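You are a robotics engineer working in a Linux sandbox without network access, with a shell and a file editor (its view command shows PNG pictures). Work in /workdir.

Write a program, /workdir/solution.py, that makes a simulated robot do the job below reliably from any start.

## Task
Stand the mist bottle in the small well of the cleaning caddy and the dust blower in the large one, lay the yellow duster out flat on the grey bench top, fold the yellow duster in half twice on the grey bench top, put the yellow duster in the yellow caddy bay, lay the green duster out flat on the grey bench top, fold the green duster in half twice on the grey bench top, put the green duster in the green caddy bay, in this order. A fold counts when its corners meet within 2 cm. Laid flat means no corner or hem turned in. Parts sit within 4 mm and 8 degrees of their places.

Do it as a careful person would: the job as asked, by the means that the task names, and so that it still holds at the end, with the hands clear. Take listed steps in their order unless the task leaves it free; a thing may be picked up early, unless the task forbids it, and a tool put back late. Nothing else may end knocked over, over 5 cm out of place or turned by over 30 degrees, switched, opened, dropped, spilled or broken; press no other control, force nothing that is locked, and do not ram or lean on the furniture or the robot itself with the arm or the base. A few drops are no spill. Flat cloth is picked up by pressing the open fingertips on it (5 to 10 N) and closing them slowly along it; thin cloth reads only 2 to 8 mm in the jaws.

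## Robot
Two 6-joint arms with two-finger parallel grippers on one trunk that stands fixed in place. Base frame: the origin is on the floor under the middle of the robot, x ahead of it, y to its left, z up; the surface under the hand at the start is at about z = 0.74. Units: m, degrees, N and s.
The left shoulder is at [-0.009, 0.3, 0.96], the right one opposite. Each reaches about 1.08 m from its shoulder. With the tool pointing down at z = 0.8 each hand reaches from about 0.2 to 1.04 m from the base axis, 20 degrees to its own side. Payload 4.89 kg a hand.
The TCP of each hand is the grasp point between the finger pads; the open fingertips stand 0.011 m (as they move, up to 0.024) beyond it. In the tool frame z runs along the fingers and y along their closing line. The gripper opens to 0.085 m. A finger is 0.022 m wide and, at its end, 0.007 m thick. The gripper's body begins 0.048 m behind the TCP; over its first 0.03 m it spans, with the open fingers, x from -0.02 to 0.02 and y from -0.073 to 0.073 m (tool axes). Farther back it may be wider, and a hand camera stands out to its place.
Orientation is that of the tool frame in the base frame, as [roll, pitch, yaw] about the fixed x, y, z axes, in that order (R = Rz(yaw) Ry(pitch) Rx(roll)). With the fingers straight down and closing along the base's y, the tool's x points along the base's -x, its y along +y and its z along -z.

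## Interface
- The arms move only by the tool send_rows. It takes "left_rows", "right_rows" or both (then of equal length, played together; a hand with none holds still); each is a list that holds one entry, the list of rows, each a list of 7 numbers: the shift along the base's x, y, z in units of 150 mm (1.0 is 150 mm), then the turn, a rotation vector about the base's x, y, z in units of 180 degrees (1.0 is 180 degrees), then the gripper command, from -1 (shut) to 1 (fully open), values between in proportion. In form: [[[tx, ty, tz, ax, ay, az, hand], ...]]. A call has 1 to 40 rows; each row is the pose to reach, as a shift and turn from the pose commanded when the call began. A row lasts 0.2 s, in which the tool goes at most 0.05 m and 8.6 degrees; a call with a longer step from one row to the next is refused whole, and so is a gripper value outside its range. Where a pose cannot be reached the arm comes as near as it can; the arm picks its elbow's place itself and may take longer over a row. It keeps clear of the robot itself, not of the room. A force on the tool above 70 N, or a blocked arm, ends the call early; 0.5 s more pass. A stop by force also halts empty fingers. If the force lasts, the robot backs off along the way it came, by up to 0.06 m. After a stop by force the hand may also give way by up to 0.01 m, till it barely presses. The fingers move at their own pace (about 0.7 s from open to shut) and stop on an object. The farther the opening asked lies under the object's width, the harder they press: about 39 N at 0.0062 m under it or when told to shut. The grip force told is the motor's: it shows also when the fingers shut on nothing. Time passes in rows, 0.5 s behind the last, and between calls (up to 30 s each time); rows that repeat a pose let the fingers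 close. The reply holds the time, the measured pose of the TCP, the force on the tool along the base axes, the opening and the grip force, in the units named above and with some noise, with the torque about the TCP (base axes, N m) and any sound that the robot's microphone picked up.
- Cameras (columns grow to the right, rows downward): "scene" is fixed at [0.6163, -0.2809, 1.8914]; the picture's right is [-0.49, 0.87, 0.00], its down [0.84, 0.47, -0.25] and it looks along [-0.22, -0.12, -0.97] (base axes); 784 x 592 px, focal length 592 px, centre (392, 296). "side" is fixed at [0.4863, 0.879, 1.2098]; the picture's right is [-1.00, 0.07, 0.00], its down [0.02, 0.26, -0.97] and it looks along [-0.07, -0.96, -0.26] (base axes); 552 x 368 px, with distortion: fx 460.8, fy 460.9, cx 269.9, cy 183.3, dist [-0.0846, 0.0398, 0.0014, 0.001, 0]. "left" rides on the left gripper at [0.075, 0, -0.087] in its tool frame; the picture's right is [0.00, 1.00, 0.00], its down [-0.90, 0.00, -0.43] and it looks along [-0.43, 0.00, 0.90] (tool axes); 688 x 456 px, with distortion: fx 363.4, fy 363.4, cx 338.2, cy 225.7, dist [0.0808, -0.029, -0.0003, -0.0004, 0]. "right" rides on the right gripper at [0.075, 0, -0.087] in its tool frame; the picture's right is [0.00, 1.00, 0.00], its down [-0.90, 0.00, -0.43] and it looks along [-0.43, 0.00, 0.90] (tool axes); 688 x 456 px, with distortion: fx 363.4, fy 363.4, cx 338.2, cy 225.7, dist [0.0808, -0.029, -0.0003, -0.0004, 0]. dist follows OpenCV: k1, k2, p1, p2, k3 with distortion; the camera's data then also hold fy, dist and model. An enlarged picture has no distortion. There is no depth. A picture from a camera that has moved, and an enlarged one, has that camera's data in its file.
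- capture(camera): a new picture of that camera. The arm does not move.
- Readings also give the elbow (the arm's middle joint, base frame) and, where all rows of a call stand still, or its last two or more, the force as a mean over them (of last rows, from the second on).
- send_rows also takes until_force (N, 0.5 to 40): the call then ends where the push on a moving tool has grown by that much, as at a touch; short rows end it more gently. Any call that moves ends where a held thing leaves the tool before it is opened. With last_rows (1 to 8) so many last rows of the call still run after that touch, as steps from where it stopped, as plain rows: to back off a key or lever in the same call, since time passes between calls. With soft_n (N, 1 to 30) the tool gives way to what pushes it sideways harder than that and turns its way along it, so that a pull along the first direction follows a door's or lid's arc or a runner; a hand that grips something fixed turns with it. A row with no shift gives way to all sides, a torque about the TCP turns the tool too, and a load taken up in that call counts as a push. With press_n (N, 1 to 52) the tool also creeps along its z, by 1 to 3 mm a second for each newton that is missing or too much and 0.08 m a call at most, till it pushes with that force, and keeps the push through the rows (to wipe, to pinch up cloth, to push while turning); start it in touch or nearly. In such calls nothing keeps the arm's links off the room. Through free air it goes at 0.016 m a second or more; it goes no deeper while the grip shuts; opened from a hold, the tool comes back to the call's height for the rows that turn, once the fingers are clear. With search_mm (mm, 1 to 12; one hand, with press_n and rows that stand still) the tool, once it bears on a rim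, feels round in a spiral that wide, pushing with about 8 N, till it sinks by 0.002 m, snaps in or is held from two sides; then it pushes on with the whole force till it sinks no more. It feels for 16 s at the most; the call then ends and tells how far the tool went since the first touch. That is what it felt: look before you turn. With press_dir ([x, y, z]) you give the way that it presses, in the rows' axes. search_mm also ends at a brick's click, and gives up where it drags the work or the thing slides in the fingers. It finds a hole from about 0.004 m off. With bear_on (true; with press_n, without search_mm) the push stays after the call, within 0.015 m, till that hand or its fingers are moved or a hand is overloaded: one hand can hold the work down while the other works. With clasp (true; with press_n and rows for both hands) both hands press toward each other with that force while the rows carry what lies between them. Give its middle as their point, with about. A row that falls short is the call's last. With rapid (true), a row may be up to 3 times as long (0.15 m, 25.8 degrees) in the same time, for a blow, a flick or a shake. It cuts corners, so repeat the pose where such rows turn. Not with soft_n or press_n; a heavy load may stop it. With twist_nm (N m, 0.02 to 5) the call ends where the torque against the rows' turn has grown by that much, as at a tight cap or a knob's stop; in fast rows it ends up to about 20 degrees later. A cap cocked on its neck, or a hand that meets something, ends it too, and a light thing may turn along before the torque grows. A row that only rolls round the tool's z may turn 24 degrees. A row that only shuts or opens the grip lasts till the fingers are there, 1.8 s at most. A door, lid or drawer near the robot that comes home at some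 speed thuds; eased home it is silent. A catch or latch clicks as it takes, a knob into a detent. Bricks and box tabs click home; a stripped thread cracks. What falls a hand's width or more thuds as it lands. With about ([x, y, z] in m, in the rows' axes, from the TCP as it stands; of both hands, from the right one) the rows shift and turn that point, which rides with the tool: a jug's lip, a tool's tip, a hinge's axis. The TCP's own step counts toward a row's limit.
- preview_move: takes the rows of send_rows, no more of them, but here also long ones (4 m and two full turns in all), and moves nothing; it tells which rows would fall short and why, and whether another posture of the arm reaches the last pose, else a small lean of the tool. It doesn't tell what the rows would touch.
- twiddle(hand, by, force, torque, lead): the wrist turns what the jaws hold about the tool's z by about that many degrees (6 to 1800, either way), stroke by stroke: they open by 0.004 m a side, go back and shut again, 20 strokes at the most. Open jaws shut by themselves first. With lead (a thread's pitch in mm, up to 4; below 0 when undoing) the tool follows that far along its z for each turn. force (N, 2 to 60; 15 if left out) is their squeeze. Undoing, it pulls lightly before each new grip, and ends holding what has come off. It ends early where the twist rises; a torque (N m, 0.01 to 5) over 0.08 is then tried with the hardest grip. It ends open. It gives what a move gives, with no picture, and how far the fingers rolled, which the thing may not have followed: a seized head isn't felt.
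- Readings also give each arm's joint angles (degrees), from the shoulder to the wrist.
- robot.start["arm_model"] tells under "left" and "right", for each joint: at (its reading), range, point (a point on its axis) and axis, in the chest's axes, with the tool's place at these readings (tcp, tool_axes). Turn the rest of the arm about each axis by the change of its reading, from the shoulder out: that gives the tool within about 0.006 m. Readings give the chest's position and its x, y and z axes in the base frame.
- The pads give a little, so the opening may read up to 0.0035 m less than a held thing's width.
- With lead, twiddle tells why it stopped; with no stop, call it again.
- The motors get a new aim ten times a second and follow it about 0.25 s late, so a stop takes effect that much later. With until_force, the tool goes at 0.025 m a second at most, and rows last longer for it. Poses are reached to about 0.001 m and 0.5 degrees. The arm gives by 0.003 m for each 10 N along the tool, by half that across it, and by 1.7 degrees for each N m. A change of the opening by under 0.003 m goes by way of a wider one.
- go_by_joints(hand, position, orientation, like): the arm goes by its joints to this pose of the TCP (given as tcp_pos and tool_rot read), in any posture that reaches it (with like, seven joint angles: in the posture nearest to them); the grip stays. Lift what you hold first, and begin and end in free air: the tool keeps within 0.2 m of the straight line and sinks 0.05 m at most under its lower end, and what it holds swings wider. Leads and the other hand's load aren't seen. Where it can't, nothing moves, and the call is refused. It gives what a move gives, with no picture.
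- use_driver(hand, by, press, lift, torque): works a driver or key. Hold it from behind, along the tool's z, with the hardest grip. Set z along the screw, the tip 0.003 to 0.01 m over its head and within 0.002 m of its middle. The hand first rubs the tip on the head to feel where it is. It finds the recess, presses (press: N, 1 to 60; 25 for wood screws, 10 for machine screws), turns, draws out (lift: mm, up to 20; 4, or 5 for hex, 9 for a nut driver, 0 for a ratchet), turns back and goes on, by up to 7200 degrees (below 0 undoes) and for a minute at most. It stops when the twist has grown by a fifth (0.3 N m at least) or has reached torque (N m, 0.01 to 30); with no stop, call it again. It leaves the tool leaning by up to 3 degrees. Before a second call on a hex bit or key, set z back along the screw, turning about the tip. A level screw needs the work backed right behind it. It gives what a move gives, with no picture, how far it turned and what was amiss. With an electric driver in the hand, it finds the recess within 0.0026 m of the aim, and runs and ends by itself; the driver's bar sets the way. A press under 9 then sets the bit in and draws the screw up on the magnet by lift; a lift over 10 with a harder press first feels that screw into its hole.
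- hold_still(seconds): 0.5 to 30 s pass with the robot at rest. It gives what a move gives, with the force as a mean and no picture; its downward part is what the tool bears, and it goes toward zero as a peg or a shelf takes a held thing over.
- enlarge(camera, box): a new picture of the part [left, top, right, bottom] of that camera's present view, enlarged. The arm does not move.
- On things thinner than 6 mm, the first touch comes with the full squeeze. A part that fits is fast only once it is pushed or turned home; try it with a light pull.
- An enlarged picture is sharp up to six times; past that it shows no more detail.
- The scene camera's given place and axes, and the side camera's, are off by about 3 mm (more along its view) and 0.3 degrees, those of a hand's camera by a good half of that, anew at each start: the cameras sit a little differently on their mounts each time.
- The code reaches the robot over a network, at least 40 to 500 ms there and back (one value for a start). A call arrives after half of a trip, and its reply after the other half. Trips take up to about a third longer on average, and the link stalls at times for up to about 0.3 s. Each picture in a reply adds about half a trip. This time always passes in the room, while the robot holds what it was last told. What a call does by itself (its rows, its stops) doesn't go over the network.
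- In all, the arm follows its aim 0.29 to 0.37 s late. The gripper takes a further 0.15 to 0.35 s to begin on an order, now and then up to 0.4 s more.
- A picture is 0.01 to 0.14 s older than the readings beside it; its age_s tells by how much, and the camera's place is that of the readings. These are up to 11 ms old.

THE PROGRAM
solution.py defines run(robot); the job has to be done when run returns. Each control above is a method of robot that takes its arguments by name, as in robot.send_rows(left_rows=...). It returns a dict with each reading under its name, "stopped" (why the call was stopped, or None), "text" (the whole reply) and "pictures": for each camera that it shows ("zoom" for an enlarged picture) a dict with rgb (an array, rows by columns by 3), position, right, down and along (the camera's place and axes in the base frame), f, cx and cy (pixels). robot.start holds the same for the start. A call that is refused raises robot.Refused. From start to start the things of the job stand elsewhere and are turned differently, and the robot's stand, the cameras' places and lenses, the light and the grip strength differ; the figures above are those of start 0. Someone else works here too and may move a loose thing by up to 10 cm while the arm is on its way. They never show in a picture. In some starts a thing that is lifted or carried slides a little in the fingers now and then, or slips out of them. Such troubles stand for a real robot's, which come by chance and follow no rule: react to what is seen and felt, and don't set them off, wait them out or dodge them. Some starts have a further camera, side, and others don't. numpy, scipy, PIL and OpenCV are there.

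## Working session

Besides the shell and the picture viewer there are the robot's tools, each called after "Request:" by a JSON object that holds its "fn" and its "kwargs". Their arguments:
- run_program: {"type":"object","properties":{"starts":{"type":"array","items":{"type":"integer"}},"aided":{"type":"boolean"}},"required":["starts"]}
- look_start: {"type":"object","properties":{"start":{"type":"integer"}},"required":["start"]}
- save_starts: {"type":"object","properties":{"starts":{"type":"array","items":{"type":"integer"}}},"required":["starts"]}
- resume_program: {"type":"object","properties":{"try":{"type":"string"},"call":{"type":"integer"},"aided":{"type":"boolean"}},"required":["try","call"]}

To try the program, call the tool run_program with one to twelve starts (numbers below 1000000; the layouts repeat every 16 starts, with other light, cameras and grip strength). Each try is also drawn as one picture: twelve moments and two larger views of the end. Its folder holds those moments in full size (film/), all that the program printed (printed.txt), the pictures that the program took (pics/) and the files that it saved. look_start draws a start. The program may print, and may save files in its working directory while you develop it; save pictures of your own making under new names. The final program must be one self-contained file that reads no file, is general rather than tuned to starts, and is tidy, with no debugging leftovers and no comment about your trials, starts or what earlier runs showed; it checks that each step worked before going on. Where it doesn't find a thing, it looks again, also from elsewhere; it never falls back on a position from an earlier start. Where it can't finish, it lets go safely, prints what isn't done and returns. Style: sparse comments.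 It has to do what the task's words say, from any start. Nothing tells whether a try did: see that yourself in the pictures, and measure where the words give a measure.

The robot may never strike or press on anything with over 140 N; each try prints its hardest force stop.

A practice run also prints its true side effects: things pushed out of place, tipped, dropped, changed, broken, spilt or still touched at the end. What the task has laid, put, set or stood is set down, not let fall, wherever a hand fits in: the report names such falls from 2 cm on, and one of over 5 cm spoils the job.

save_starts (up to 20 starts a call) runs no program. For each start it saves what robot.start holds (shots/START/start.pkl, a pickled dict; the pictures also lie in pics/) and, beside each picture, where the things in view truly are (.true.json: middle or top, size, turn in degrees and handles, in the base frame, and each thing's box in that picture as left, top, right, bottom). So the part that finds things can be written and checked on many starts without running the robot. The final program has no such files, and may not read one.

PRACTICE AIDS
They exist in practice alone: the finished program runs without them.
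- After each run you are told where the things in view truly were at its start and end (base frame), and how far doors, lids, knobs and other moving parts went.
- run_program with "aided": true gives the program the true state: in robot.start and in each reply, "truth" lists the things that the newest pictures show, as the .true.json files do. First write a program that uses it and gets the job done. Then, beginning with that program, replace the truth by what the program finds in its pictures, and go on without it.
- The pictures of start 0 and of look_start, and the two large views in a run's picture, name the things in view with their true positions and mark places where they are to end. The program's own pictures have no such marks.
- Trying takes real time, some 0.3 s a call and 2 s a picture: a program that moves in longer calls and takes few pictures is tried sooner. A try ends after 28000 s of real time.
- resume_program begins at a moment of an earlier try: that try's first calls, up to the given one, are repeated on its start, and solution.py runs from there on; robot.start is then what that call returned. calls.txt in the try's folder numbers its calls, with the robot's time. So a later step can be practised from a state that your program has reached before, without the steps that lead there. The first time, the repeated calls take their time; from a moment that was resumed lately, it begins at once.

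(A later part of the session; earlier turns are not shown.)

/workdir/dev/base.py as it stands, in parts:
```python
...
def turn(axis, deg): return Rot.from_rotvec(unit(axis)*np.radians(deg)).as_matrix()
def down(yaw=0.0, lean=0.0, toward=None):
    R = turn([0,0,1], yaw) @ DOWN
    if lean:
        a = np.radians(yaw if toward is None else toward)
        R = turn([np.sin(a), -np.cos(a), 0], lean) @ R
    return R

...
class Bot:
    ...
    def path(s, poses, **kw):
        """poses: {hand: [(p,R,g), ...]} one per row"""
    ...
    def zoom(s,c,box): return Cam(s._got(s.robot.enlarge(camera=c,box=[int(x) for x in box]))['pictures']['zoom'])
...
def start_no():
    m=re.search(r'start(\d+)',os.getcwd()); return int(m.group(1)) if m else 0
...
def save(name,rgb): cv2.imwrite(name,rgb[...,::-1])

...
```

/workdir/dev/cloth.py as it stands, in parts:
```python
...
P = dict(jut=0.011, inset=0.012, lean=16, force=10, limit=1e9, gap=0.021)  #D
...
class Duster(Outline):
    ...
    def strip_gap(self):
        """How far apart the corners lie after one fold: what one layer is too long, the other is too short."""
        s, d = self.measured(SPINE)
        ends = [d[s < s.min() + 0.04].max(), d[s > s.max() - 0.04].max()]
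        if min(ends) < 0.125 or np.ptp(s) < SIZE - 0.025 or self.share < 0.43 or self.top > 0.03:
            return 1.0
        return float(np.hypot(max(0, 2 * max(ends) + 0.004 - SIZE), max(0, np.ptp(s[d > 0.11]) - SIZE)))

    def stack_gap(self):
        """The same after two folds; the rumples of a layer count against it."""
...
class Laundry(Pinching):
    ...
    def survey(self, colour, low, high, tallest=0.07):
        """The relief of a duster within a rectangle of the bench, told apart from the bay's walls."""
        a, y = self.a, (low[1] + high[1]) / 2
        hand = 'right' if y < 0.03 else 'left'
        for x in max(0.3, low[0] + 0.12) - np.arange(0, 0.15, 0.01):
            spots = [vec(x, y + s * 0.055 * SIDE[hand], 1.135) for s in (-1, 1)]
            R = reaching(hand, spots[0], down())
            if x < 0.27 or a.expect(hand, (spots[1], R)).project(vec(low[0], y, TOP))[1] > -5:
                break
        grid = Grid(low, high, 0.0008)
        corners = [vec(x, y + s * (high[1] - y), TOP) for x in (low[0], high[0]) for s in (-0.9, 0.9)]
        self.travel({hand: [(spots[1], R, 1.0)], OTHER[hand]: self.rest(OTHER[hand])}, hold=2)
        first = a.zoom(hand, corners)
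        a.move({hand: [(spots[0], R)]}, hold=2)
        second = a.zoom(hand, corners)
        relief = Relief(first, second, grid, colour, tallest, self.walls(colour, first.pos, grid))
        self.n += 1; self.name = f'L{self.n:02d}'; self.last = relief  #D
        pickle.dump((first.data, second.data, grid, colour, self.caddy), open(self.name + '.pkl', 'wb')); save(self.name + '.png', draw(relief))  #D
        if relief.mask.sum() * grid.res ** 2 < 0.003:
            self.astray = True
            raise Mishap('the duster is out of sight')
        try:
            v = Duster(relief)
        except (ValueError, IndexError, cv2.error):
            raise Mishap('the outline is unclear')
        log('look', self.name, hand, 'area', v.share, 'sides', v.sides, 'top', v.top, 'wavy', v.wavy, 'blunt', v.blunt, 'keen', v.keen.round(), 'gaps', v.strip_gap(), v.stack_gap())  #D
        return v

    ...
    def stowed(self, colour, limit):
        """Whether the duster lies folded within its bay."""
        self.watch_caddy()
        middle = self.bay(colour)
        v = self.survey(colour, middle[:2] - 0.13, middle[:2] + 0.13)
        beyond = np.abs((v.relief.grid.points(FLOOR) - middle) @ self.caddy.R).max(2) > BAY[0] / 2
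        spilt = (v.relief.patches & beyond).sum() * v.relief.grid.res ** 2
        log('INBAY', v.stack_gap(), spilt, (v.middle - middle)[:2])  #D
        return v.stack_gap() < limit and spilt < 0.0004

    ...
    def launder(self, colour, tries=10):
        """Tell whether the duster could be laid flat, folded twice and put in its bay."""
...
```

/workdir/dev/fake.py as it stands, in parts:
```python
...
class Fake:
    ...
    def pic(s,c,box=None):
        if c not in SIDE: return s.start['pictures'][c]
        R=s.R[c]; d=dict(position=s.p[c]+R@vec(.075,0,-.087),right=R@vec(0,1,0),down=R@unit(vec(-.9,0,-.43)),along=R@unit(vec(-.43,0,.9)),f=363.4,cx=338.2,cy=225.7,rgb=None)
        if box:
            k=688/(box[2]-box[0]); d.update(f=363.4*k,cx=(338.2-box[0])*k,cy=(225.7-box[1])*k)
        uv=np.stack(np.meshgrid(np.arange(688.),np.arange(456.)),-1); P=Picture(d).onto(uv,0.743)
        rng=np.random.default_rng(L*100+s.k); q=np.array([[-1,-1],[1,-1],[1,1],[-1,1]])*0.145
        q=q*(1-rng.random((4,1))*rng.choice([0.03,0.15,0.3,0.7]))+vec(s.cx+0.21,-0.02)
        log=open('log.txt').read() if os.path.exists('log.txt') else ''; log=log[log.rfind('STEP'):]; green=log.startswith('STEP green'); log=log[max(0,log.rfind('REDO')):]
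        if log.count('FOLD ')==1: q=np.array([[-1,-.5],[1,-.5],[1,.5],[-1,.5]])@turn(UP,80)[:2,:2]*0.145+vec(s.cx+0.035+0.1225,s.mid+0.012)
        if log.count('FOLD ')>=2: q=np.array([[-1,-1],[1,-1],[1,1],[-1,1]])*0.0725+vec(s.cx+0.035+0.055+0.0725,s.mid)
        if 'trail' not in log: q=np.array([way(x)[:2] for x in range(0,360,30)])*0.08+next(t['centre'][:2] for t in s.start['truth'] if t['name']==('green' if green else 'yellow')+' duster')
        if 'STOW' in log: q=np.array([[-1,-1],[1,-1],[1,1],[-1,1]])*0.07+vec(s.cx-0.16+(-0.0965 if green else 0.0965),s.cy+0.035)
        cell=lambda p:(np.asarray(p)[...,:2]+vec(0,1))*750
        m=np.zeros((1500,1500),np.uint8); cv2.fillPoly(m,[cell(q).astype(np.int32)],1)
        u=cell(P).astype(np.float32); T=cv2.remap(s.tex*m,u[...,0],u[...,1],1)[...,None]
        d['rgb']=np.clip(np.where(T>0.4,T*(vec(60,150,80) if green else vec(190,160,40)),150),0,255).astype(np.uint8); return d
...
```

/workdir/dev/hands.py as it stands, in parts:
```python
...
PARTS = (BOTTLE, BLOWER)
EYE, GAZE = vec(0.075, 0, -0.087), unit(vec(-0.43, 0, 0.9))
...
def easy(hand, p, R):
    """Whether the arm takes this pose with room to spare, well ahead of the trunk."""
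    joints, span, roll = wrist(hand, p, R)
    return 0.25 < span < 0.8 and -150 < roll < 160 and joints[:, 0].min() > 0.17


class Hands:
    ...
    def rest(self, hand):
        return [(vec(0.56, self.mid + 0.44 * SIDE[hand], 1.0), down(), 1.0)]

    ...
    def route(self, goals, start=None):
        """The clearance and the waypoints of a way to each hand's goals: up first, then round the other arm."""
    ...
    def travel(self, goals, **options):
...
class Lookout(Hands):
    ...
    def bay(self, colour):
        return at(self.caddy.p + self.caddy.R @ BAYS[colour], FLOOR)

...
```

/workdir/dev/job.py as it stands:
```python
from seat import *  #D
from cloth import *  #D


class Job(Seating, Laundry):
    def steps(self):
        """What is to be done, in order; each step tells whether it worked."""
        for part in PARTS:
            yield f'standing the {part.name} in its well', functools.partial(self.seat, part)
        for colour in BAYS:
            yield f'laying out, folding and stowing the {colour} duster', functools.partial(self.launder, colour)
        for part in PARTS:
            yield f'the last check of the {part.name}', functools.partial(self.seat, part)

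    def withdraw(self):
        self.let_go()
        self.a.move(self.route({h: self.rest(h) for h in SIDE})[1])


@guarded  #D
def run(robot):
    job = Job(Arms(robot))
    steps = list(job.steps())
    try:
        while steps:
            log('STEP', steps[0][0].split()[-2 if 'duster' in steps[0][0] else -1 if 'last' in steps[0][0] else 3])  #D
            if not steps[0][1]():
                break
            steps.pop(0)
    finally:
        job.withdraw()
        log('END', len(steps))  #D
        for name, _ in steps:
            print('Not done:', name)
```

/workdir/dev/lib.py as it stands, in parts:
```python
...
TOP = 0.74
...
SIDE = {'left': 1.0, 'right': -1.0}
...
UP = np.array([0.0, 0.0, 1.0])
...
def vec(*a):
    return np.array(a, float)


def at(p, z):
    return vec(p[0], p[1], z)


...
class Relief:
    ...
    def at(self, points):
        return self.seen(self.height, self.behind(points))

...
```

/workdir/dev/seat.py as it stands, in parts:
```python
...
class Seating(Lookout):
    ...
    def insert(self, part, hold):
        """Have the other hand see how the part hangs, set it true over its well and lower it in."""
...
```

```bash
cd /workdir; python3 - <<'E'
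s=open('dev/job.py').read()
s=s.replace("""        for part in PARTS:
            yield f'the last check of the {part.name}', functools.partial(self.seat, part)
""","""        for colour in list(BAYS)[:-1]:
            yield f'the last check of the {colour} duster', functools.partial(self.recheck, colour)
        for part in PARTS:
            yield f'the last check of the {part.name}', functools.partial(self.seat, part)
""")
s=s.replace("log('STEP', steps[0][0].split()[-2 if 'duster' in steps[0][0] else -1 if 'last' in steps[0][0] else 3])","log('STEP', 'check' if 'last' in steps[0][0] else steps[0][0].split()[-2 if 'duster' in steps[0][0] else 3])")
open('dev/job.py','w').write(s)
s=open('dev/cloth.py').read()
s+='''
    def recheck(self, colour):
        """Tell whether the duster still lies folded in its bay, or could be brought back there."""
        for _ in range(2):
            try:
                if self.stowed(colour, 0.05):
                    return True
            except Mishap:
                pass
        return self.launder(colour)
'''
s=s.replace("log('INBAY', v.stack_gap(), spilt, (v.middle - middle)[:2])","log('INBAY', v.stack_gap(), spilt, (v.middle - middle)[:2], getattr(v, 'terms', 0) * 1000)")
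s=s.replace("'keen', v.keen.round(), 'gaps', v.strip_gap(), v.stack_gap())","'keen', v.keen.round(), (v.stack_gap() and 0) or (v.terms * 1000).round() if v.share < 0.35 and v.stack_gap() < 1 else '', 'gaps', v.strip_gap(), v.stack_gap())")
open('dev/cloth.py','w').write(s)
E
cat > solution.py <<'E'
import sys; sys.path.insert(0,'/workdir/dev')
import job
from job import *
P.update(limit=4300)
def shot(a,h,name,c,half):
    p=a.zoom(h,[c+vec(x,y,0)*half for x in(-1,1) for y in(-1,1)]); save(name+'.png',p.rgb); pickle.dump(p.data,open(name+'.pkl','wb'))
def aim(target,dist,yaw,pitch):
    R=down(yaw,pitch-25.5)
    return target-R@GAZE*dist-R@EYE,R,1.0
def close(w,name,c,pitches,yaws=(90,70,110,50,30),half=0.08):
    for pitch,yaw in itertools.product(pitches,yaws):
        goal={'right':[aim(c,0.25,yaw,pitch)],'left':w.rest('left')}
        if easy('right',*goal['right'][0][:2]) and w.route(goal)[0]>0:
            try: w.travel(goal,hold=2); shot(w.a,'right',f'{name}{w.n:02d}',c,half); w.travel({h:w.rest(h) for h in SIDE})
            except Mishap as e: log('closeup',e)
            return
    log('noview')
class Dev(Job):
    fresh=False; folds=0
    def first_fold(s,v):
        s.folds+=1
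        P.update(dict(jut=0.007,inset=0.018,lean=8,force=14) if (start_no()+s.folds)%3==0 else dict(jut=0.011,inset=0.012,lean=16,force=10))
        Job1.first_fold(s,v)
    def second_fold(s,v):
        Job1.second_fold(s,v); s.fresh=True
    def look(s,colour):
        v=Job1.look(s,colour)
        if s.fresh: s.fresh=False; close(s,'F',at(v.middle,TOP)+vec(0.01,-0.06,0),(58,50,42))
        return v
    def stow(s,colour,v):
        Job1.stow(s,colour,v); s.fresh2=True
    def stowed(s,colour,limit):
        r=Job1.stowed(s,colour,limit)
        if s.__dict__.pop('fresh2',0): close(s,'G',s.bay(colour)+vec(0.02,-0.05,0),(44,38,30))
        return r
Job1=Job; job.Job=Dev
E
for L in 0 2; do timeout 500 python3 dev/fake.py $L 2>&1 | tail -5; grep -a -E "FOLD|STOW|INBAY|noview|MISHAP|TIGHT|END|tilt" /tmp/fake/000_start$L/log.txt | cut -c1-170 | head -30; done
```

```text
Not done: laying out, folding and stowing the green duster
Not done: the last check of the yellow duster
Not done: the last check of the mist bottle
Not done: the last check of the dust blower
ok 0 2387
[106|4|c61] tilt 30 0.1796 {left:(-89.78 0) right:(-89.78 0)} (37 32 37 32)
[106|4|c61] FOLD 1 0.011 -0.17
[140|4|c82] MISHAP the duster is out of sight left [0.56, 0.44, 1.0] [-180.0, 0.0, 180.0] F[0, 0, 0] w=0.085 ff=0 right [0.7706, -0.115, 1.135] [180.0, 0.0, 180.0] F[0, 0
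[178|7|c106] tilt 30 0.1798 {left:(89.88 0) right:(89.88 0)} (37 32 37 32)
[178|7|c106] FOLD 1 0.011 -0.17
[213|8|c127] MISHAP the duster is out of sight left [0.56, 0.44, 1.0] [-180.0, 0.0, -180.0] F[0, 0, 0] w=0.085 ff=0 right [0.7706, -0.115, 1.135] [-180.0, 0.0, -180.0] F[
[494|13|c282] tilt 30 0.1765 {left:(-88.25 0) right:(-88.25 0)} (38 32 38 32)
[494|13|c282] FOLD 1 0.007 -0.17
[529|14|c303] MISHAP the duster is out of sight left [0.56, 0.44, 1.0] [-180.0, 0.0, -180.0] F[0, 0, 0] w=0.085 ff=0 right [0.7706, -0.115, 1.135] [-180.0, -0.0, -180.0] 
[784|20|c459] tilt 30 0.1773 {left:(-88.63 0) right:(-88.63 0)} (38 32 38 32)
[784|20|c459] FOLD 1 0.011 -0.17
[819|20|c480] MISHAP the duster is out of sight left [0.56, 0.44, 1.0] [-180.0, -0.0, -180.0] F[0, 0, 0] w=0.085 ff=0 right [0.7706, -0.115, 1.135] [-180.0, -0.0, 180.0] 
[896|23|c524] tilt 30 0.1795 {left:(-89.75 0) right:(-89.75 0)} (37 32 37 32)
[896|23|c524] FOLD 1 0.011 -0.17
[930|24|c545] MISHAP the duster is out of sight left [0.56, 0.44, 1.0] [-180.0, -0.0, -180.0] F[0, 0, 0] w=0.085 ff=0 right [0.7706, -0.115, 1.135] [180.0, 0.0, 180.0] F[
[1061|28|c625] tilt 30 0.1792 {left:(89.6 0) right:(89.6 0)} (37 31 37 31)
[1061|28|c625] FOLD 1 0.007 -0.17
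[1095|29|c646] MISHAP the duster is out of sight left [0.56, 0.44, 1.0] [-180.0, 0.0, -180.0] F[0, 0, 0] w=0.085 ff=0 right [0.7706, -0.115, 1.135] [180.0, -0.0, -180.0] 
[1334|35|c781] tilt 30 0.1791 {left:(89.57 0) right:(89.57 0)} (37 31 37 31)
[1334|35|c781] FOLD 1 0.011 -0.17
[1369|35|c802] MISHAP the duster is out of sight left [0.56, 0.44, 1.0] [-180.0, 0.0, 180.0] F[0, 0, 0] w=0.085 ff=0 right [0.7706, -0.115, 1.135] [-180.0, 0.0, -180.0] F
[1407|38|c826] tilt 30 0.1796 {left:(-89.82 0) right:(-89.82 0)} (37 32 37 32)
[1407|38|c826] FOLD 1 0.011 -0.17
[1441|39|c847] MISHAP the duster is out of sight left [0.56, 0.44, 1.0] [-180.0, 0.0, 180.0] F[0, 0, 0] w=0.085 ff=0 right [0.7706, -0.115, 1.135] [180.0, 0.0, -180.0] F[
[2206|53|c1271] tilt 30 0.1765 {left:(-88.27 0) right:(-88.27 0)} (38 32 38 32)
[2206|53|c1271] FOLD 1 0.007 -0.17
[2241|54|c1292] MISHAP the duster is out of sight left [0.56, 0.44, 1.0] [180.0, 0.0, 180.0] F[0, 0, 0] w=0.085 ff=0 right [0.7706, -0.115, 1.135] [-180.0, -0.0, -180.0] 
[2352|57|c1356] tilt 30 0.179 {left:(-89.51 0) right:(-89.51 0)} (37 32 37 32)
[2352|57|c1356] FOLD 1 0.011 -0.17
[2387|57|c1375] END 5
ok 2 556
[36|3|c23] tilt 30 0.1787 {left:(-89.37 0) right:(-89.37 0)} (18 32 18 32)
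[36|3|c23] FOLD 1 0.007 -0.08
[67|4|c40] tilt 14 0.7341 {left:(9.844 36) right:(9.844 -8)} (100 101 100 101)
[67|4|c40] FOLD 2 0.018 8 14 skew 0.000312
[105|4|c60] STOW {left:(-90 0)}
[135|4|c78] INBAY 0 0 [0.001,-0.] [-5.923,-1.332,-53.585]
[256|8|c153] tilt 30 0.1791 {left:(89.54 0) right:(89.54 0)} (17 31 17 31)
[256|8|c153] FOLD 1 0.011 -0.08
[286|9|c170] tilt 22 0.6772 {left:(9.869 32) right:(9.869 -8)} (100 102 100 102)
[286|9|c170] FOLD 2 0.012 16 10 skew 0.0001968
[325|9|c190] STOW {left:(-90 0)}
[353|9|c204] TIGHT (-0.009465 76 [0.56,0.44,1.] [0.33,-0.198,1.135])
[356|9|c208] INBAY 0 0 [0.001,0.001] [-6.153,-1.429,-52.729]
[447|13|c266] tilt 30 0.1792 {left:(-89.61 0) right:(-89.61 0)} (17 32 17 32)
[447|13|c266] FOLD 1 0.011 -0.08
[478|14|c283] tilt 22 0.6768 {left:(9.715 32) right:(9.715 -8)} (100 101 100 101)
[478|14|c283] FOLD 2 0.012 16 10 skew 0.0006292
[517|14|c303] STOW {left:(89.99 0)}
[548|14|c321] INBAY 0 0 [0.001,-0.] [-5.608,-1.33,-53.555]
[556|14|c326] END 0
```

```bash
cd /workdir; python3 - <<'E'
s=open('dev/fake.py').read()
s=s.replace("@turn(UP,80)[:2,:2]*0.145+vec(s.cx+0.035+0.1225,s.mid+0.012)","@turn(UP,100)[:2,:2]*0.145+vec(s.cx+0.035+0.1225,(-0.17 if s.cx>0.62 else -0.08)-0.012)")
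s=s.replace("vec(s.cx+0.035+0.055+0.0725,s.mid)","vec(s.cx+0.035+0.055+0.0725,-0.17 if s.cx>0.62 else -0.08)")
open('dev/fake.py','w').write(s)
E
for L in 3 12; do timeout 500 python3 dev/fake.py $L 2>&1 | tail -5; grep -a -E "FOLD|STOW|INBAY|noview|MISHAP|TIGHT|END|tilt" /tmp/fake/000_start$L/log.txt | cut -c1-170 | head -30; done
```

```text
ok 3 517
[76|4|c43] tilt 30 0.179 {left:(89.5 0) right:(89.5 0)} (37 31 37 31)
[76|4|c43] FOLD 1 0.011 -0.17
[107|4|c60] tilt 30 0.08655 {left:(-10.09 20) right:(-10.09 -16)} (83 84 83 84)
[107|4|c60] FOLD 2 0.012 16 10 skew -0.0001375
[145|5|c80] STOW {right:(-90 0)}
[175|5|c98] INBAY 0 0 [0.,0.001] [-5.817,-1.542,-53.396]
[255|9|c144] tilt 30 0.1789 {left:(-89.45 0) right:(-89.45 0)} (37 32 37 32)
[255|9|c144] FOLD 1 0.011 -0.17
[286|9|c161] tilt 30 0.0864 {left:(-10.01 20) right:(-10.01 -16)} (83 85 83 85)
[286|9|c161] FOLD 2 0.012 16 10 skew -0.0001982
[325|10|c181] STOW {right:(-89.95 0)}
[355|10|c199] INBAY 0 0 [0.001,0.] [-5.713,-2.015,-52.969]
[410|13|c237] tilt 30 0.1798 {left:(-89.92 0) right:(-89.92 0)} (37 32 37 32)
[410|13|c237] FOLD 1 0.007 -0.17
[441|14|c254] tilt 30 0.1566 {left:(-10.07 24) right:(-10.07 -16)} (82 84 82 84)
[441|14|c254] FOLD 2 0.018 8 14 skew 0.0004726
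[479|14|c274] STOW {right:(-90 0)}
[508|14|c292] INBAY 0 0 [-0.,0.001] [-6.214,-1.386,-53.558]
[517|14|c297] END 0
ok 12 1048
[100|4|c61] tilt 30 0.1793 {left:(89.63 0) right:(89.63 0)} (15 31 15 31)
[100|4|c61] FOLD 1 0.011 -0.06
[130|5|c78] tilt 30 0.08614 {left:(-9.878 16) right:(-9.878 -20)} (80 85 80 85)
[130|5|c78] FOLD 2 0.012 16 10 skew -0.0003502
[169|5|c98] STOW {left:(-89.99 0)}
[198|5|c116] INBAY 0 0 [0.002,0.] [-5.667,-2.04,-53.233]
[492|13|c288] tilt 30 0.1793 {left:(89.64 0) right:(89.64 0)} (15 31 15 31)
[492|13|c288] FOLD 1 0.011 -0.06
[522|14|c305] tilt 30 0.08584 {left:(-9.727 16) right:(-9.727 -20)} (80 85 80 85)
[522|14|c305] FOLD 2 0.012 16 10 skew -0.0008413
[561|14|c325] STOW {left:(89.49 0)}
[593|14|c343] INBAY 0 0 [0.001,-0.] [-3.934,-1.09,-52.833]
[940|22|c551] tilt 30 0.18 {left:(89.98 0) right:(89.98 0)} (16 32 16 32)
[940|22|c551] FOLD 1 0.007 -0.06
[970|23|c568] tilt 30 0.1427 {left:(-9.746 32) right:(-9.746 -8)} (80 85 80 85)
[970|23|c568] FOLD 2 0.018 8 14 skew -0.0007081
[1009|23|c588] STOW {left:(89.99 0)}
[1040|23|c606] INBAY 0 0 [0.002,0.] [-5.582,-1.965,-53.077]
[1048|23|c611] END 0
```

Request:
{"fn": "run_program", "kwargs": {"starts": [384,385,386,387,388,389,390,391,392,393,396,399]}}

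```text
start 384: the program ran to its end; ended at 1047 s after 488 calls; force stops 0; side effects: none; picture: runs/031_start384/film.png
truly, at the start (base frame, m): mist bottle middle [0.444, -0.123, 0.8], turned -54.0 degrees; dust blower middle [0.593, -0.365, 0.799], turned -173.0 degrees; yellow duster middle [0.555, -0.772, 0.765]; grey bench top top [0.648, -0.227, 0.74], turned -90.0 degrees; yellow caddy bay top [0.585, -0.192, 0.744], turned -90.0 degrees; green duster middle [0.712, -0.798, 0.762]; green caddy bay top [0.392, -0.192, 0.744], turned -90.0 degrees; cleaning caddy middle [0.488, -0.155, 0.753], turned -90.0 degrees; teal t-shirt middle [0.607, 0.324, 0.774]; wash basket middle [0.51, 0.332, 0.775], turned -90.0 degrees
truly, at the end (base frame, m): mist bottle middle [0.336, -0.054, 0.8], turned -54.0 degrees; dust blower middle [0.425, -0.055, 0.803], turned -173.0 degrees; yellow duster middle [0.856, -0.211, 0.763]; grey bench top top [0.648, -0.227, 0.74], turned -90.0 degrees; yellow caddy bay top [0.582, -0.193, 0.744], turned -90.0 degrees; green duster middle [0.711, -0.798, 0.761]; green caddy bay top [0.389, -0.194, 0.744], turned -90.0 degrees; teal t-shirt middle [0.607, 0.324, 0.774]; wash basket middle [0.51, 0.332, 0.775], turned -90.0 degrees; teal t-shirt middle [0.413, 0.34, 0.774]; cleaning caddy middle [0.486, -0.156, 0.753], turned -90.0 degrees; cloth tub middle [0.643, -0.78, 0.765], turned -99.0 degrees
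Not done: laying out, folding and stowing the yellow duster
Not done: laying out, folding and stowing the green duster
Not done: the last check of the yellow duster
Not done: the last check of the mist bottle
Not done: the last check of the dust blower
crash, see log

start 385: the program ran to its end; ended at 1105 s after 503 calls; force stops 0; side effects: none; picture: runs/031_start385/film.png
truly, at the start (base frame, m): mist bottle middle [0.609, 0.066, 0.796], turned -149.0 degrees; dust blower middle [0.565, -0.307, 0.799], turned -22.0 degrees; yellow duster middle [0.36, -0.687, 0.765]; grey bench top top [0.598, -0.177, 0.74], turned -90.0 degrees; yellow caddy bay top [0.535, -0.142, 0.744], turned -90.0 degrees; green duster middle [0.517, -0.659, 0.762]; green caddy bay top [0.342, -0.142, 0.744], turned -90.0 degrees; cleaning caddy middle [0.438, -0.105, 0.753], turned -90.0 degrees; cloth tub middle [0.446, -0.666, 0.765], turned -80.0 degrees
truly, at the end (base frame, m): mist bottle middle [0.278, 0.001, 0.8], turned -149.0 degrees; dust blower middle [0.368, -0.002, 0.803], turned -23.0 degrees; yellow duster middle [0.77, -0.05, 0.751]; grey bench top top [0.598, -0.177, 0.74], turned -90.0 degrees; yellow caddy bay top [0.523, -0.142, 0.744], turned -91.0 degrees; green duster middle [0.516, -0.66, 0.761]; green caddy bay top [0.33, -0.14, 0.744], turned -91.0 degrees; teal t-shirt middle [0.557, 0.375, 0.774]; wash basket middle [0.46, 0.382, 0.775], turned -90.0 degrees; teal t-shirt middle [0.363, 0.39, 0.774]; cloth tub middle [0.446, -0.666, 0.765], turned -80.0 degrees; cleaning caddy middle [0.427, -0.104, 0.753], turned -91.0 degrees
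Not done: laying out, folding and stowing the yellow duster
Not done: laying out, folding and stowing the green duster
Not done: the last check of the yellow duster
Not done: the last check of the mist bottle
Not done: the last check of the dust blower
crash, see log

start 386: the program ran to its end; ended at 898 s after 470 calls; force stops 0; side effects: none; picture: runs/031_start386/film.png
truly, at the start (base frame, m): mist bottle middle [0.577, -0.19, 0.8], turned 116.0 degrees; dust blower middle [0.449, 0.076, 0.799], turned 167.0 degrees; yellow duster middle [0.668, -0.475, 0.765]; grey bench top top [0.598, -0.177, 0.74], turned -90.0 degrees; yellow caddy bay top [0.535, -0.142, 0.744], turned -90.0 degrees; green duster middle [0.513, -0.439, 0.762]; green caddy bay top [0.342, -0.142, 0.744], turned -90.0 degrees; cleaning caddy middle [0.438, -0.105, 0.753], turned -90.0 degrees; cloth tub middle [0.58, -0.46, 0.765], turned 77.0 degrees
truly, at the end (base frame, m): mist bottle middle [0.283, -0.003, 0.8], turned 115.0 degrees; dust blower middle [0.374, -0.003, 0.803], turned 168.0 degrees; yellow duster middle [0.787, -0.002, 0.743]; grey bench top top [0.598, -0.177, 0.74], turned -90.0 degrees; yellow caddy bay top [0.528, -0.144, 0.744], turned -91.0 degrees; green duster middle [0.514, -0.439, 0.761]; green caddy bay top [0.335, -0.141, 0.744], turned -91.0 degrees; teal t-shirt middle [0.557, 0.375, 0.774]; cloth tub middle [0.58, -0.46, 0.765], turned 77.0 degrees; wash basket middle [0.46, 0.382, 0.775], turned -90.0 degrees; teal t-shirt middle [0.363, 0.39, 0.774]; cleaning caddy middle [0.432, -0.106, 0.753], turned -91.0 degrees
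Not done: laying out, folding and stowing the yellow duster
Not done: laying out, folding and stowing the green duster
Not done: the last check of the yellow duster
Not done: the last check of the mist bottle
Not done: the last check of the dust blower
crash, see log

start 387: the program ran to its end; ended at 984 s after 452 calls; force stops 0; side effects: none; picture: runs/031_start387/film.png
truly, at the start (base frame, m): mist bottle middle [0.415, 0.122, 0.758], turned -88.0 degrees; dust blower middle [0.696, -0.403, 0.799], turned -126.0 degrees; yellow duster middle [0.513, -0.762, 0.765]; grey bench top top [0.648, -0.277, 0.74], turned -90.0 degrees; yellow caddy bay top [0.585, -0.242, 0.744], turned -90.0 degrees; green duster middle [0.67, -0.733, 0.762]; green caddy bay top [0.392, -0.242, 0.744], turned -90.0 degrees; cleaning caddy middle [0.488, -0.205, 0.753], turned -90.0 degrees
truly, at the end (base frame, m): mist bottle middle [0.333, -0.1, 0.8], turned -23.0 degrees; dust blower middle [0.423, -0.102, 0.803], turned -127.0 degrees; yellow duster middle [0.862, -0.03, 0.742]; grey bench top top [0.648, -0.277, 0.74], turned -90.0 degrees; yellow caddy bay top [0.578, -0.241, 0.744], turned -91.0 degrees; green duster middle [0.669, -0.733, 0.761]; green caddy bay top [0.385, -0.239, 0.744], turned -91.0 degrees; teal t-shirt middle [0.606, 0.276, 0.774]; wash basket middle [0.508, 0.284, 0.775], turned -90.0 degrees; teal t-shirt middle [0.412, 0.291, 0.774]; cloth tub middle [0.599, -0.74, 0.765], turned -80.0 degrees; cleaning caddy middle [0.482, -0.203, 0.753], turned -91.0 degrees
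Not done: laying out, folding and stowing the yellow duster
Not done: laying out, folding and stowing the green duster
Not done: the last check of the yellow duster
Not done: the last check of the mist bottle
Not done: the last check of the dust blower
crash, see log

start 388: the program ran to its end; ended at 984 s after 501 calls; force stops 0; side effects: none; picture: runs/031_start388/film.png
truly, at the start (base frame, m): mist bottle middle [0.456, -0.312, 0.796], turned -171.0 degrees; dust blower middle [0.534, -0.043, 0.811], turned 86.0 degrees; yellow duster middle [0.534, -0.71, 0.765]; grey bench top top [0.648, -0.227, 0.74], turned -90.0 degrees; yellow caddy bay top [0.585, -0.192, 0.744], turned -90.0 degrees; green duster middle [0.689, -0.746, 0.762]; green caddy bay top [0.392, -0.192, 0.744], turned -90.0 degrees; cleaning caddy middle [0.488, -0.155, 0.753], turned -90.0 degrees; cloth tub middle [0.622, -0.724, 0.765], turned -103.0 degrees
truly, at the end (base frame, m): mist bottle middle [0.337, -0.051, 0.8], turned -168.0 degrees; dust blower middle [0.425, -0.052, 0.803], turned 87.0 degrees; yellow duster middle [0.84, 0.001, 0.742]; grey bench top top [0.648, -0.227, 0.74], turned -90.0 degrees; yellow caddy bay top [0.583, -0.19, 0.744], turned -90.0 degrees; green duster middle [0.688, -0.746, 0.761]; green caddy bay top [0.39, -0.19, 0.744], turned -90.0 degrees; teal t-shirt middle [0.607, 0.325, 0.774]; wash basket middle [0.51, 0.332, 0.775], turned -90.0 degrees; teal t-shirt middle [0.413, 0.34, 0.774]; cloth tub middle [0.622, -0.724, 0.765], turned -103.0 degrees; cleaning caddy middle [0.486, -0.153, 0.753], turned -90.0 degrees
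Not done: laying out, folding and stowing the yellow duster
Not done: laying out, folding and stowing the green duster
Not done: the last check of the yellow duster
Not done: the last check of the mist bottle
Not done: the last check of the dust blower
crash, see log

start 389: the program ran to its end; ended at 883 s after 434 calls; force stops 0; side effects: none; picture: runs/031_start389/film.png
truly, at the start (base frame, m): mist bottle middle [0.558, -0.309, 0.796], turned 147.0 degrees; dust blower middle [0.719, -0.031, 0.799], turned 134.0 degrees; yellow duster middle [0.538, -0.776, 0.765]; grey bench top top [0.648, -0.227, 0.74], turned -90.0 degrees; yellow caddy bay top [0.585, -0.192, 0.744], turned -90.0 degrees; green duster middle [0.695, -0.802, 0.762]; green caddy bay top [0.392, -0.192, 0.744], turned -90.0 degrees; cleaning caddy middle [0.488, -0.155, 0.753], turned -90.0 degrees
truly, at the end (base frame, m): mist bottle middle [0.339, -0.052, 0.8], turned 146.0 degrees; dust blower middle [0.427, -0.053, 0.804], turned 134.0 degrees; yellow duster middle [0.576, -0.19, 0.75]; grey bench top top [0.648, -0.227, 0.74], turned -90.0 degrees; yellow caddy bay top [0.584, -0.192, 0.744], turned -90.0 degrees; green duster middle [0.783, 0.021, 0.747]; green caddy bay top [0.391, -0.191, 0.744], turned -90.0 degrees; teal t-shirt middle [0.607, 0.325, 0.774]; wash basket middle [0.51, 0.332, 0.775], turned -90.0 degrees; teal t-shirt middle [0.413, 0.34, 0.774]; cleaning caddy middle [0.487, -0.154, 0.753], turned -90.0 degrees; cloth tub middle [0.626, -0.785, 0.765], turned -100.0 degrees
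Not done: laying out, folding and stowing the green duster
Not done: the last check of the yellow duster
Not done: the last check of the mist bottle
Not done: the last check of the dust blower
crash, see log

start 390: the program ran to its end; ended at 989 s after 531 calls; force stops 0; side effects: none; picture: runs/031_start390/film.png
truly, at the start (base frame, m): mist bottle middle [0.475, -0.026, 0.8], turned -90.0 degrees; dust blower middle [0.513, 0.097, 0.811], turned -49.0 degrees; yellow duster middle [0.459, -0.617, 0.765]; grey bench top top [0.598, -0.077, 0.74], turned -90.0 degrees; yellow caddy bay top [0.535, -0.042, 0.744], turned -90.0 degrees; green duster middle [0.618, -0.629, 0.762]; green caddy bay top [0.342, -0.042, 0.744], turned -90.0 degrees; cloth tub middle [0.548, -0.618, 0.765], turned -94.0 degrees; cleaning caddy middle [0.438, -0.005, 0.753], turned -90.0 degrees
truly, at the end (base frame, m): mist bottle middle [0.288, 0.096, 0.8], turned -89.0 degrees; dust blower middle [0.379, 0.096, 0.803], turned -49.0 degrees; yellow duster middle [0.789, 0.004, 0.743]; grey bench top top [0.598, -0.077, 0.74], turned -90.0 degrees; yellow caddy bay top [0.535, -0.042, 0.744], turned -90.0 degrees; green duster middle [0.617, -0.629, 0.761]; green caddy bay top [0.342, -0.042, 0.744], turned -90.0 degrees; teal t-shirt middle [0.557, 0.475, 0.774]; wash basket middle [0.46, 0.482, 0.775], turned -90.0 degrees; teal t-shirt middle [0.363, 0.49, 0.774]; cloth tub middle [0.548, -0.618, 0.765], turned -94.0 degrees
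Not done: laying out, folding and stowing the yellow duster
Not done: laying out, folding and stowing the green duster
Not done: the last check of the yellow duster
Not done: the last check of the mist bottle
Not done: the last check of the dust blower
crash, see log

start 391: the program ran to its end; ended at 977 s after 486 calls; force stops 0; side effects: none; picture: runs/031_start391/film.png
truly, at the start (base frame, m): mist bottle middle [0.449, -0.263, 0.8], turned -133.0 degrees; dust blower middle [0.639, -0.169, 0.803], turned -139.0 degrees; yellow duster middle [0.427, -0.679, 0.765]; grey bench top top [0.648, -0.227, 0.74], turned -90.0 degrees; yellow caddy bay top [0.585, -0.192, 0.744], turned -90.0 degrees; green duster middle [0.58, -0.724, 0.762]; green caddy bay top [0.392, -0.192, 0.744], turned -90.0 degrees; cloth tub middle [0.514, -0.698, 0.765], turned -107.0 degrees; cleaning caddy middle [0.488, -0.155, 0.753], turned -90.0 degrees
truly, at the end (base frame, m): mist bottle middle [0.335, -0.051, 0.8], turned -133.0 degrees; dust blower middle [0.425, -0.052, 0.803], turned -140.0 degrees; yellow duster middle [0.875, 0.002, 0.743]; grey bench top top [0.648, -0.227, 0.74], turned -90.0 degrees; yellow caddy bay top [0.58, -0.191, 0.744], turned -90.0 degrees; green duster middle [0.579, -0.723, 0.761]; green caddy bay top [0.387, -0.189, 0.744], turned -90.0 degrees; teal t-shirt middle [0.607, 0.325, 0.774]; wash basket middle [0.51, 0.332, 0.775], turned -90.0 degrees; teal t-shirt middle [0.413, 0.34, 0.774]; cloth tub middle [0.514, -0.698, 0.765], turned -107.0 degrees; cleaning caddy middle [0.484, -0.153, 0.753], turned -90.0 degrees
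Not done: laying out, folding and stowing the yellow duster
Not done: laying out, folding and stowing the green duster
Not done: the last check of the yellow duster
Not done: the last check of the mist bottle
Not done: the last check of the dust blower
crash, see log

start 392: the program ran to its end; ended at 1070 s after 462 calls; force stops 0; side effects: none; picture: runs/031_start392/film.png
truly, at the start (base frame, m): mist bottle middle [0.517, -0.134, 0.8], turned 155.0 degrees; dust blower middle [0.668, -0.021, 0.799], turned 45.0 degrees; yellow duster middle [0.399, -0.525, 0.765]; grey bench top top [0.598, -0.177, 0.74], turned -90.0 degrees; yellow caddy bay top [0.535, -0.142, 0.744], turned -90.0 degrees; green duster middle [0.555, -0.555, 0.762]; green caddy bay top [0.342, -0.142, 0.744], turned -90.0 degrees; cloth tub middle [0.487, -0.536, 0.765], turned -101.0 degrees; cleaning caddy middle [0.438, -0.105, 0.753], turned -90.0 degrees
truly, at the end (base frame, m): mist bottle middle [0.275, 0.004, 0.8], turned 153.0 degrees; dust blower middle [0.365, 0.003, 0.803], turned 45.0 degrees; yellow duster middle [0.783, 0.0, 0.743]; grey bench top top [0.598, -0.177, 0.74], turned -90.0 degrees; yellow caddy bay top [0.519, -0.14, 0.744], turned -91.0 degrees; green duster middle [0.554, -0.556, 0.761]; green caddy bay top [0.326, -0.137, 0.744], turned -91.0 degrees; teal t-shirt middle [0.557, 0.375, 0.774]; wash basket middle [0.46, 0.382, 0.775], turned -90.0 degrees; cloth tub middle [0.487, -0.536, 0.765], turned -101.0 degrees; teal t-shirt middle [0.363, 0.39, 0.774]; cleaning caddy middle [0.423, -0.102, 0.753], turned -91.0 degrees
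Not done: laying out, folding and stowing the yellow duster
Not done: laying out, folding and stowing the green duster
Not done: the last check of the yellow duster
Not done: the last check of the mist bottle
Not done: the last check of the dust blower
crash, see log

start 393: the program ran to its end; ended at 925 s after 389 calls; force stops 0; side effects: none; picture: runs/031_start393/film.png
truly, at the start (base frame, m): mist bottle middle [0.433, -0.238, 0.8], turned -162.0 degrees; dust blower middle [0.545, -0.214, 0.803], turned 72.0 degrees; yellow duster middle [0.646, -0.594, 0.765]; grey bench top top [0.648, -0.227, 0.74], turned -90.0 degrees; yellow caddy bay top [0.585, -0.192, 0.744], turned -90.0 degrees; green duster middle [0.489, -0.569, 0.762]; green caddy bay top [0.392, -0.192, 0.744], turned -90.0 degrees; cloth tub middle [0.558, -0.586, 0.765], turned 81.0 degrees; cleaning caddy middle [0.488, -0.155, 0.753], turned -90.0 degrees
truly, at the end (base frame, m): mist bottle middle [0.336, -0.049, 0.8], turned -163.0 degrees; dust blower middle [0.426, -0.051, 0.803], turned 72.0 degrees; yellow duster middle [0.763, -0.043, 0.747]; grey bench top top [0.648, -0.227, 0.74], turned -90.0 degrees; yellow caddy bay top [0.58, -0.19, 0.744], turned -90.0 degrees; green duster middle [0.489, -0.569, 0.761]; green caddy bay top [0.387, -0.189, 0.744], turned -90.0 degrees; teal t-shirt middle [0.607, 0.325, 0.774]; wash basket middle [0.51, 0.332, 0.775], turned -90.0 degrees; teal t-shirt middle [0.413, 0.34, 0.774]; cloth tub middle [0.558, -0.586, 0.765], turned 81.0 degrees; cleaning caddy middle [0.484, -0.152, 0.753], turned -90.0 degrees
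Not done: laying out, folding and stowing the yellow duster
Not done: laying out, folding and stowing the green duster
Not done: the last check of the yellow duster
Not done: the last check of the mist bottle
Not done: the last check of the dust blower
crash, see log

start 396: the program ran to its end; ended at 910 s after 419 calls; force stops 0; side effects: none; picture: runs/031_start396/film.png
truly, at the start (base frame, m): mist bottle middle [0.425, 0.108, 0.766], turned -68.0 degrees; dust blower middle [0.509, 0.191, 0.799], turned 46.0 degrees; yellow duster middle [0.595, -0.363, 0.765]; grey bench top top [0.598, -0.077, 0.74], turned -90.0 degrees; yellow caddy bay top [0.534, -0.042, 0.744], turned -90.0 degrees; green duster middle [0.438, -0.389, 0.762]; green caddy bay top [0.341, -0.042, 0.744], turned -90.0 degrees; cloth tub middle [0.509, -0.383, 0.765], turned 99.0 degrees; cleaning caddy middle [0.438, -0.005, 0.753], turned -90.0 degrees
truly, at the end (base frame, m): mist bottle middle [0.289, 0.096, 0.8], turned -108.0 degrees; dust blower middle [0.377, 0.096, 0.803], turned 47.0 degrees; yellow duster middle [0.779, 0.003, 0.743]; grey bench top top [0.598, -0.077, 0.74], turned -90.0 degrees; yellow caddy bay top [0.534, -0.042, 0.744], turned -90.0 degrees; green duster middle [0.439, -0.389, 0.761]; green caddy bay top [0.341, -0.042, 0.744], turned -90.0 degrees; teal t-shirt middle [0.557, 0.475, 0.774]; cloth tub middle [0.509, -0.383, 0.765], turned 99.0 degrees; wash basket middle [0.46, 0.482, 0.775], turned -90.0 degrees; teal t-shirt middle [0.363, 0.49, 0.774]
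Not done: laying out, folding and stowing the yellow duster
Not done: laying out, folding and stowing the green duster
Not done: the last check of the yellow duster
Not done: the last check of the mist bottle
Not done: the last check of the dust blower
crash, see log

start 399: the program ran to its end; ended at 935 s after 403 calls; force stops 0; side effects: none; picture: runs/031_start399/film.png
truly, at the start (base frame, m): mist bottle middle [0.458, -0.159, 0.8], turned -90.0 degrees; dust blower middle [0.64, 0.056, 0.76], turned -149.0 degrees; yellow duster middle [0.568, -0.743, 0.765]; grey bench top top [0.648, -0.227, 0.74], turned -90.0 degrees; yellow caddy bay top [0.585, -0.192, 0.744], turned -90.0 degrees; green duster middle [0.724, -0.774, 0.762]; green caddy bay top [0.392, -0.192, 0.744], turned -90.0 degrees; cloth tub middle [0.656, -0.754, 0.765], turned -101.0 degrees; cleaning caddy middle [0.488, -0.155, 0.753], turned -90.0 degrees
truly, at the end (base frame, m): mist bottle middle [0.335, -0.051, 0.8], turned -92.0 degrees; dust blower middle [0.426, -0.052, 0.803], turned 105.0 degrees; yellow duster middle [0.783, -0.042, 0.747]; grey bench top top [0.648, -0.227, 0.74], turned -90.0 degrees; yellow caddy bay top [0.58, -0.192, 0.744], turned -90.0 degrees; green duster middle [0.724, -0.774, 0.761]; green caddy bay top [0.387, -0.19, 0.744], turned -90.0 degrees; teal t-shirt middle [0.607, 0.325, 0.774]; wash basket middle [0.51, 0.332, 0.775], turned -90.0 degrees; teal t-shirt middle [0.413, 0.34, 0.774]; cleaning caddy middle [0.484, -0.154, 0.753], turned -90.0 degrees; cloth tub middle [0.656, -0.754, 0.765], turned -101.0 degrees
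Not done: laying out, folding and stowing the yellow duster
Not done: laying out, folding and stowing the green duster
Not done: the last check of the yellow duster
Not done: the last check of the mist bottle
Not done: the last check of the dust blower
crash, see log
```

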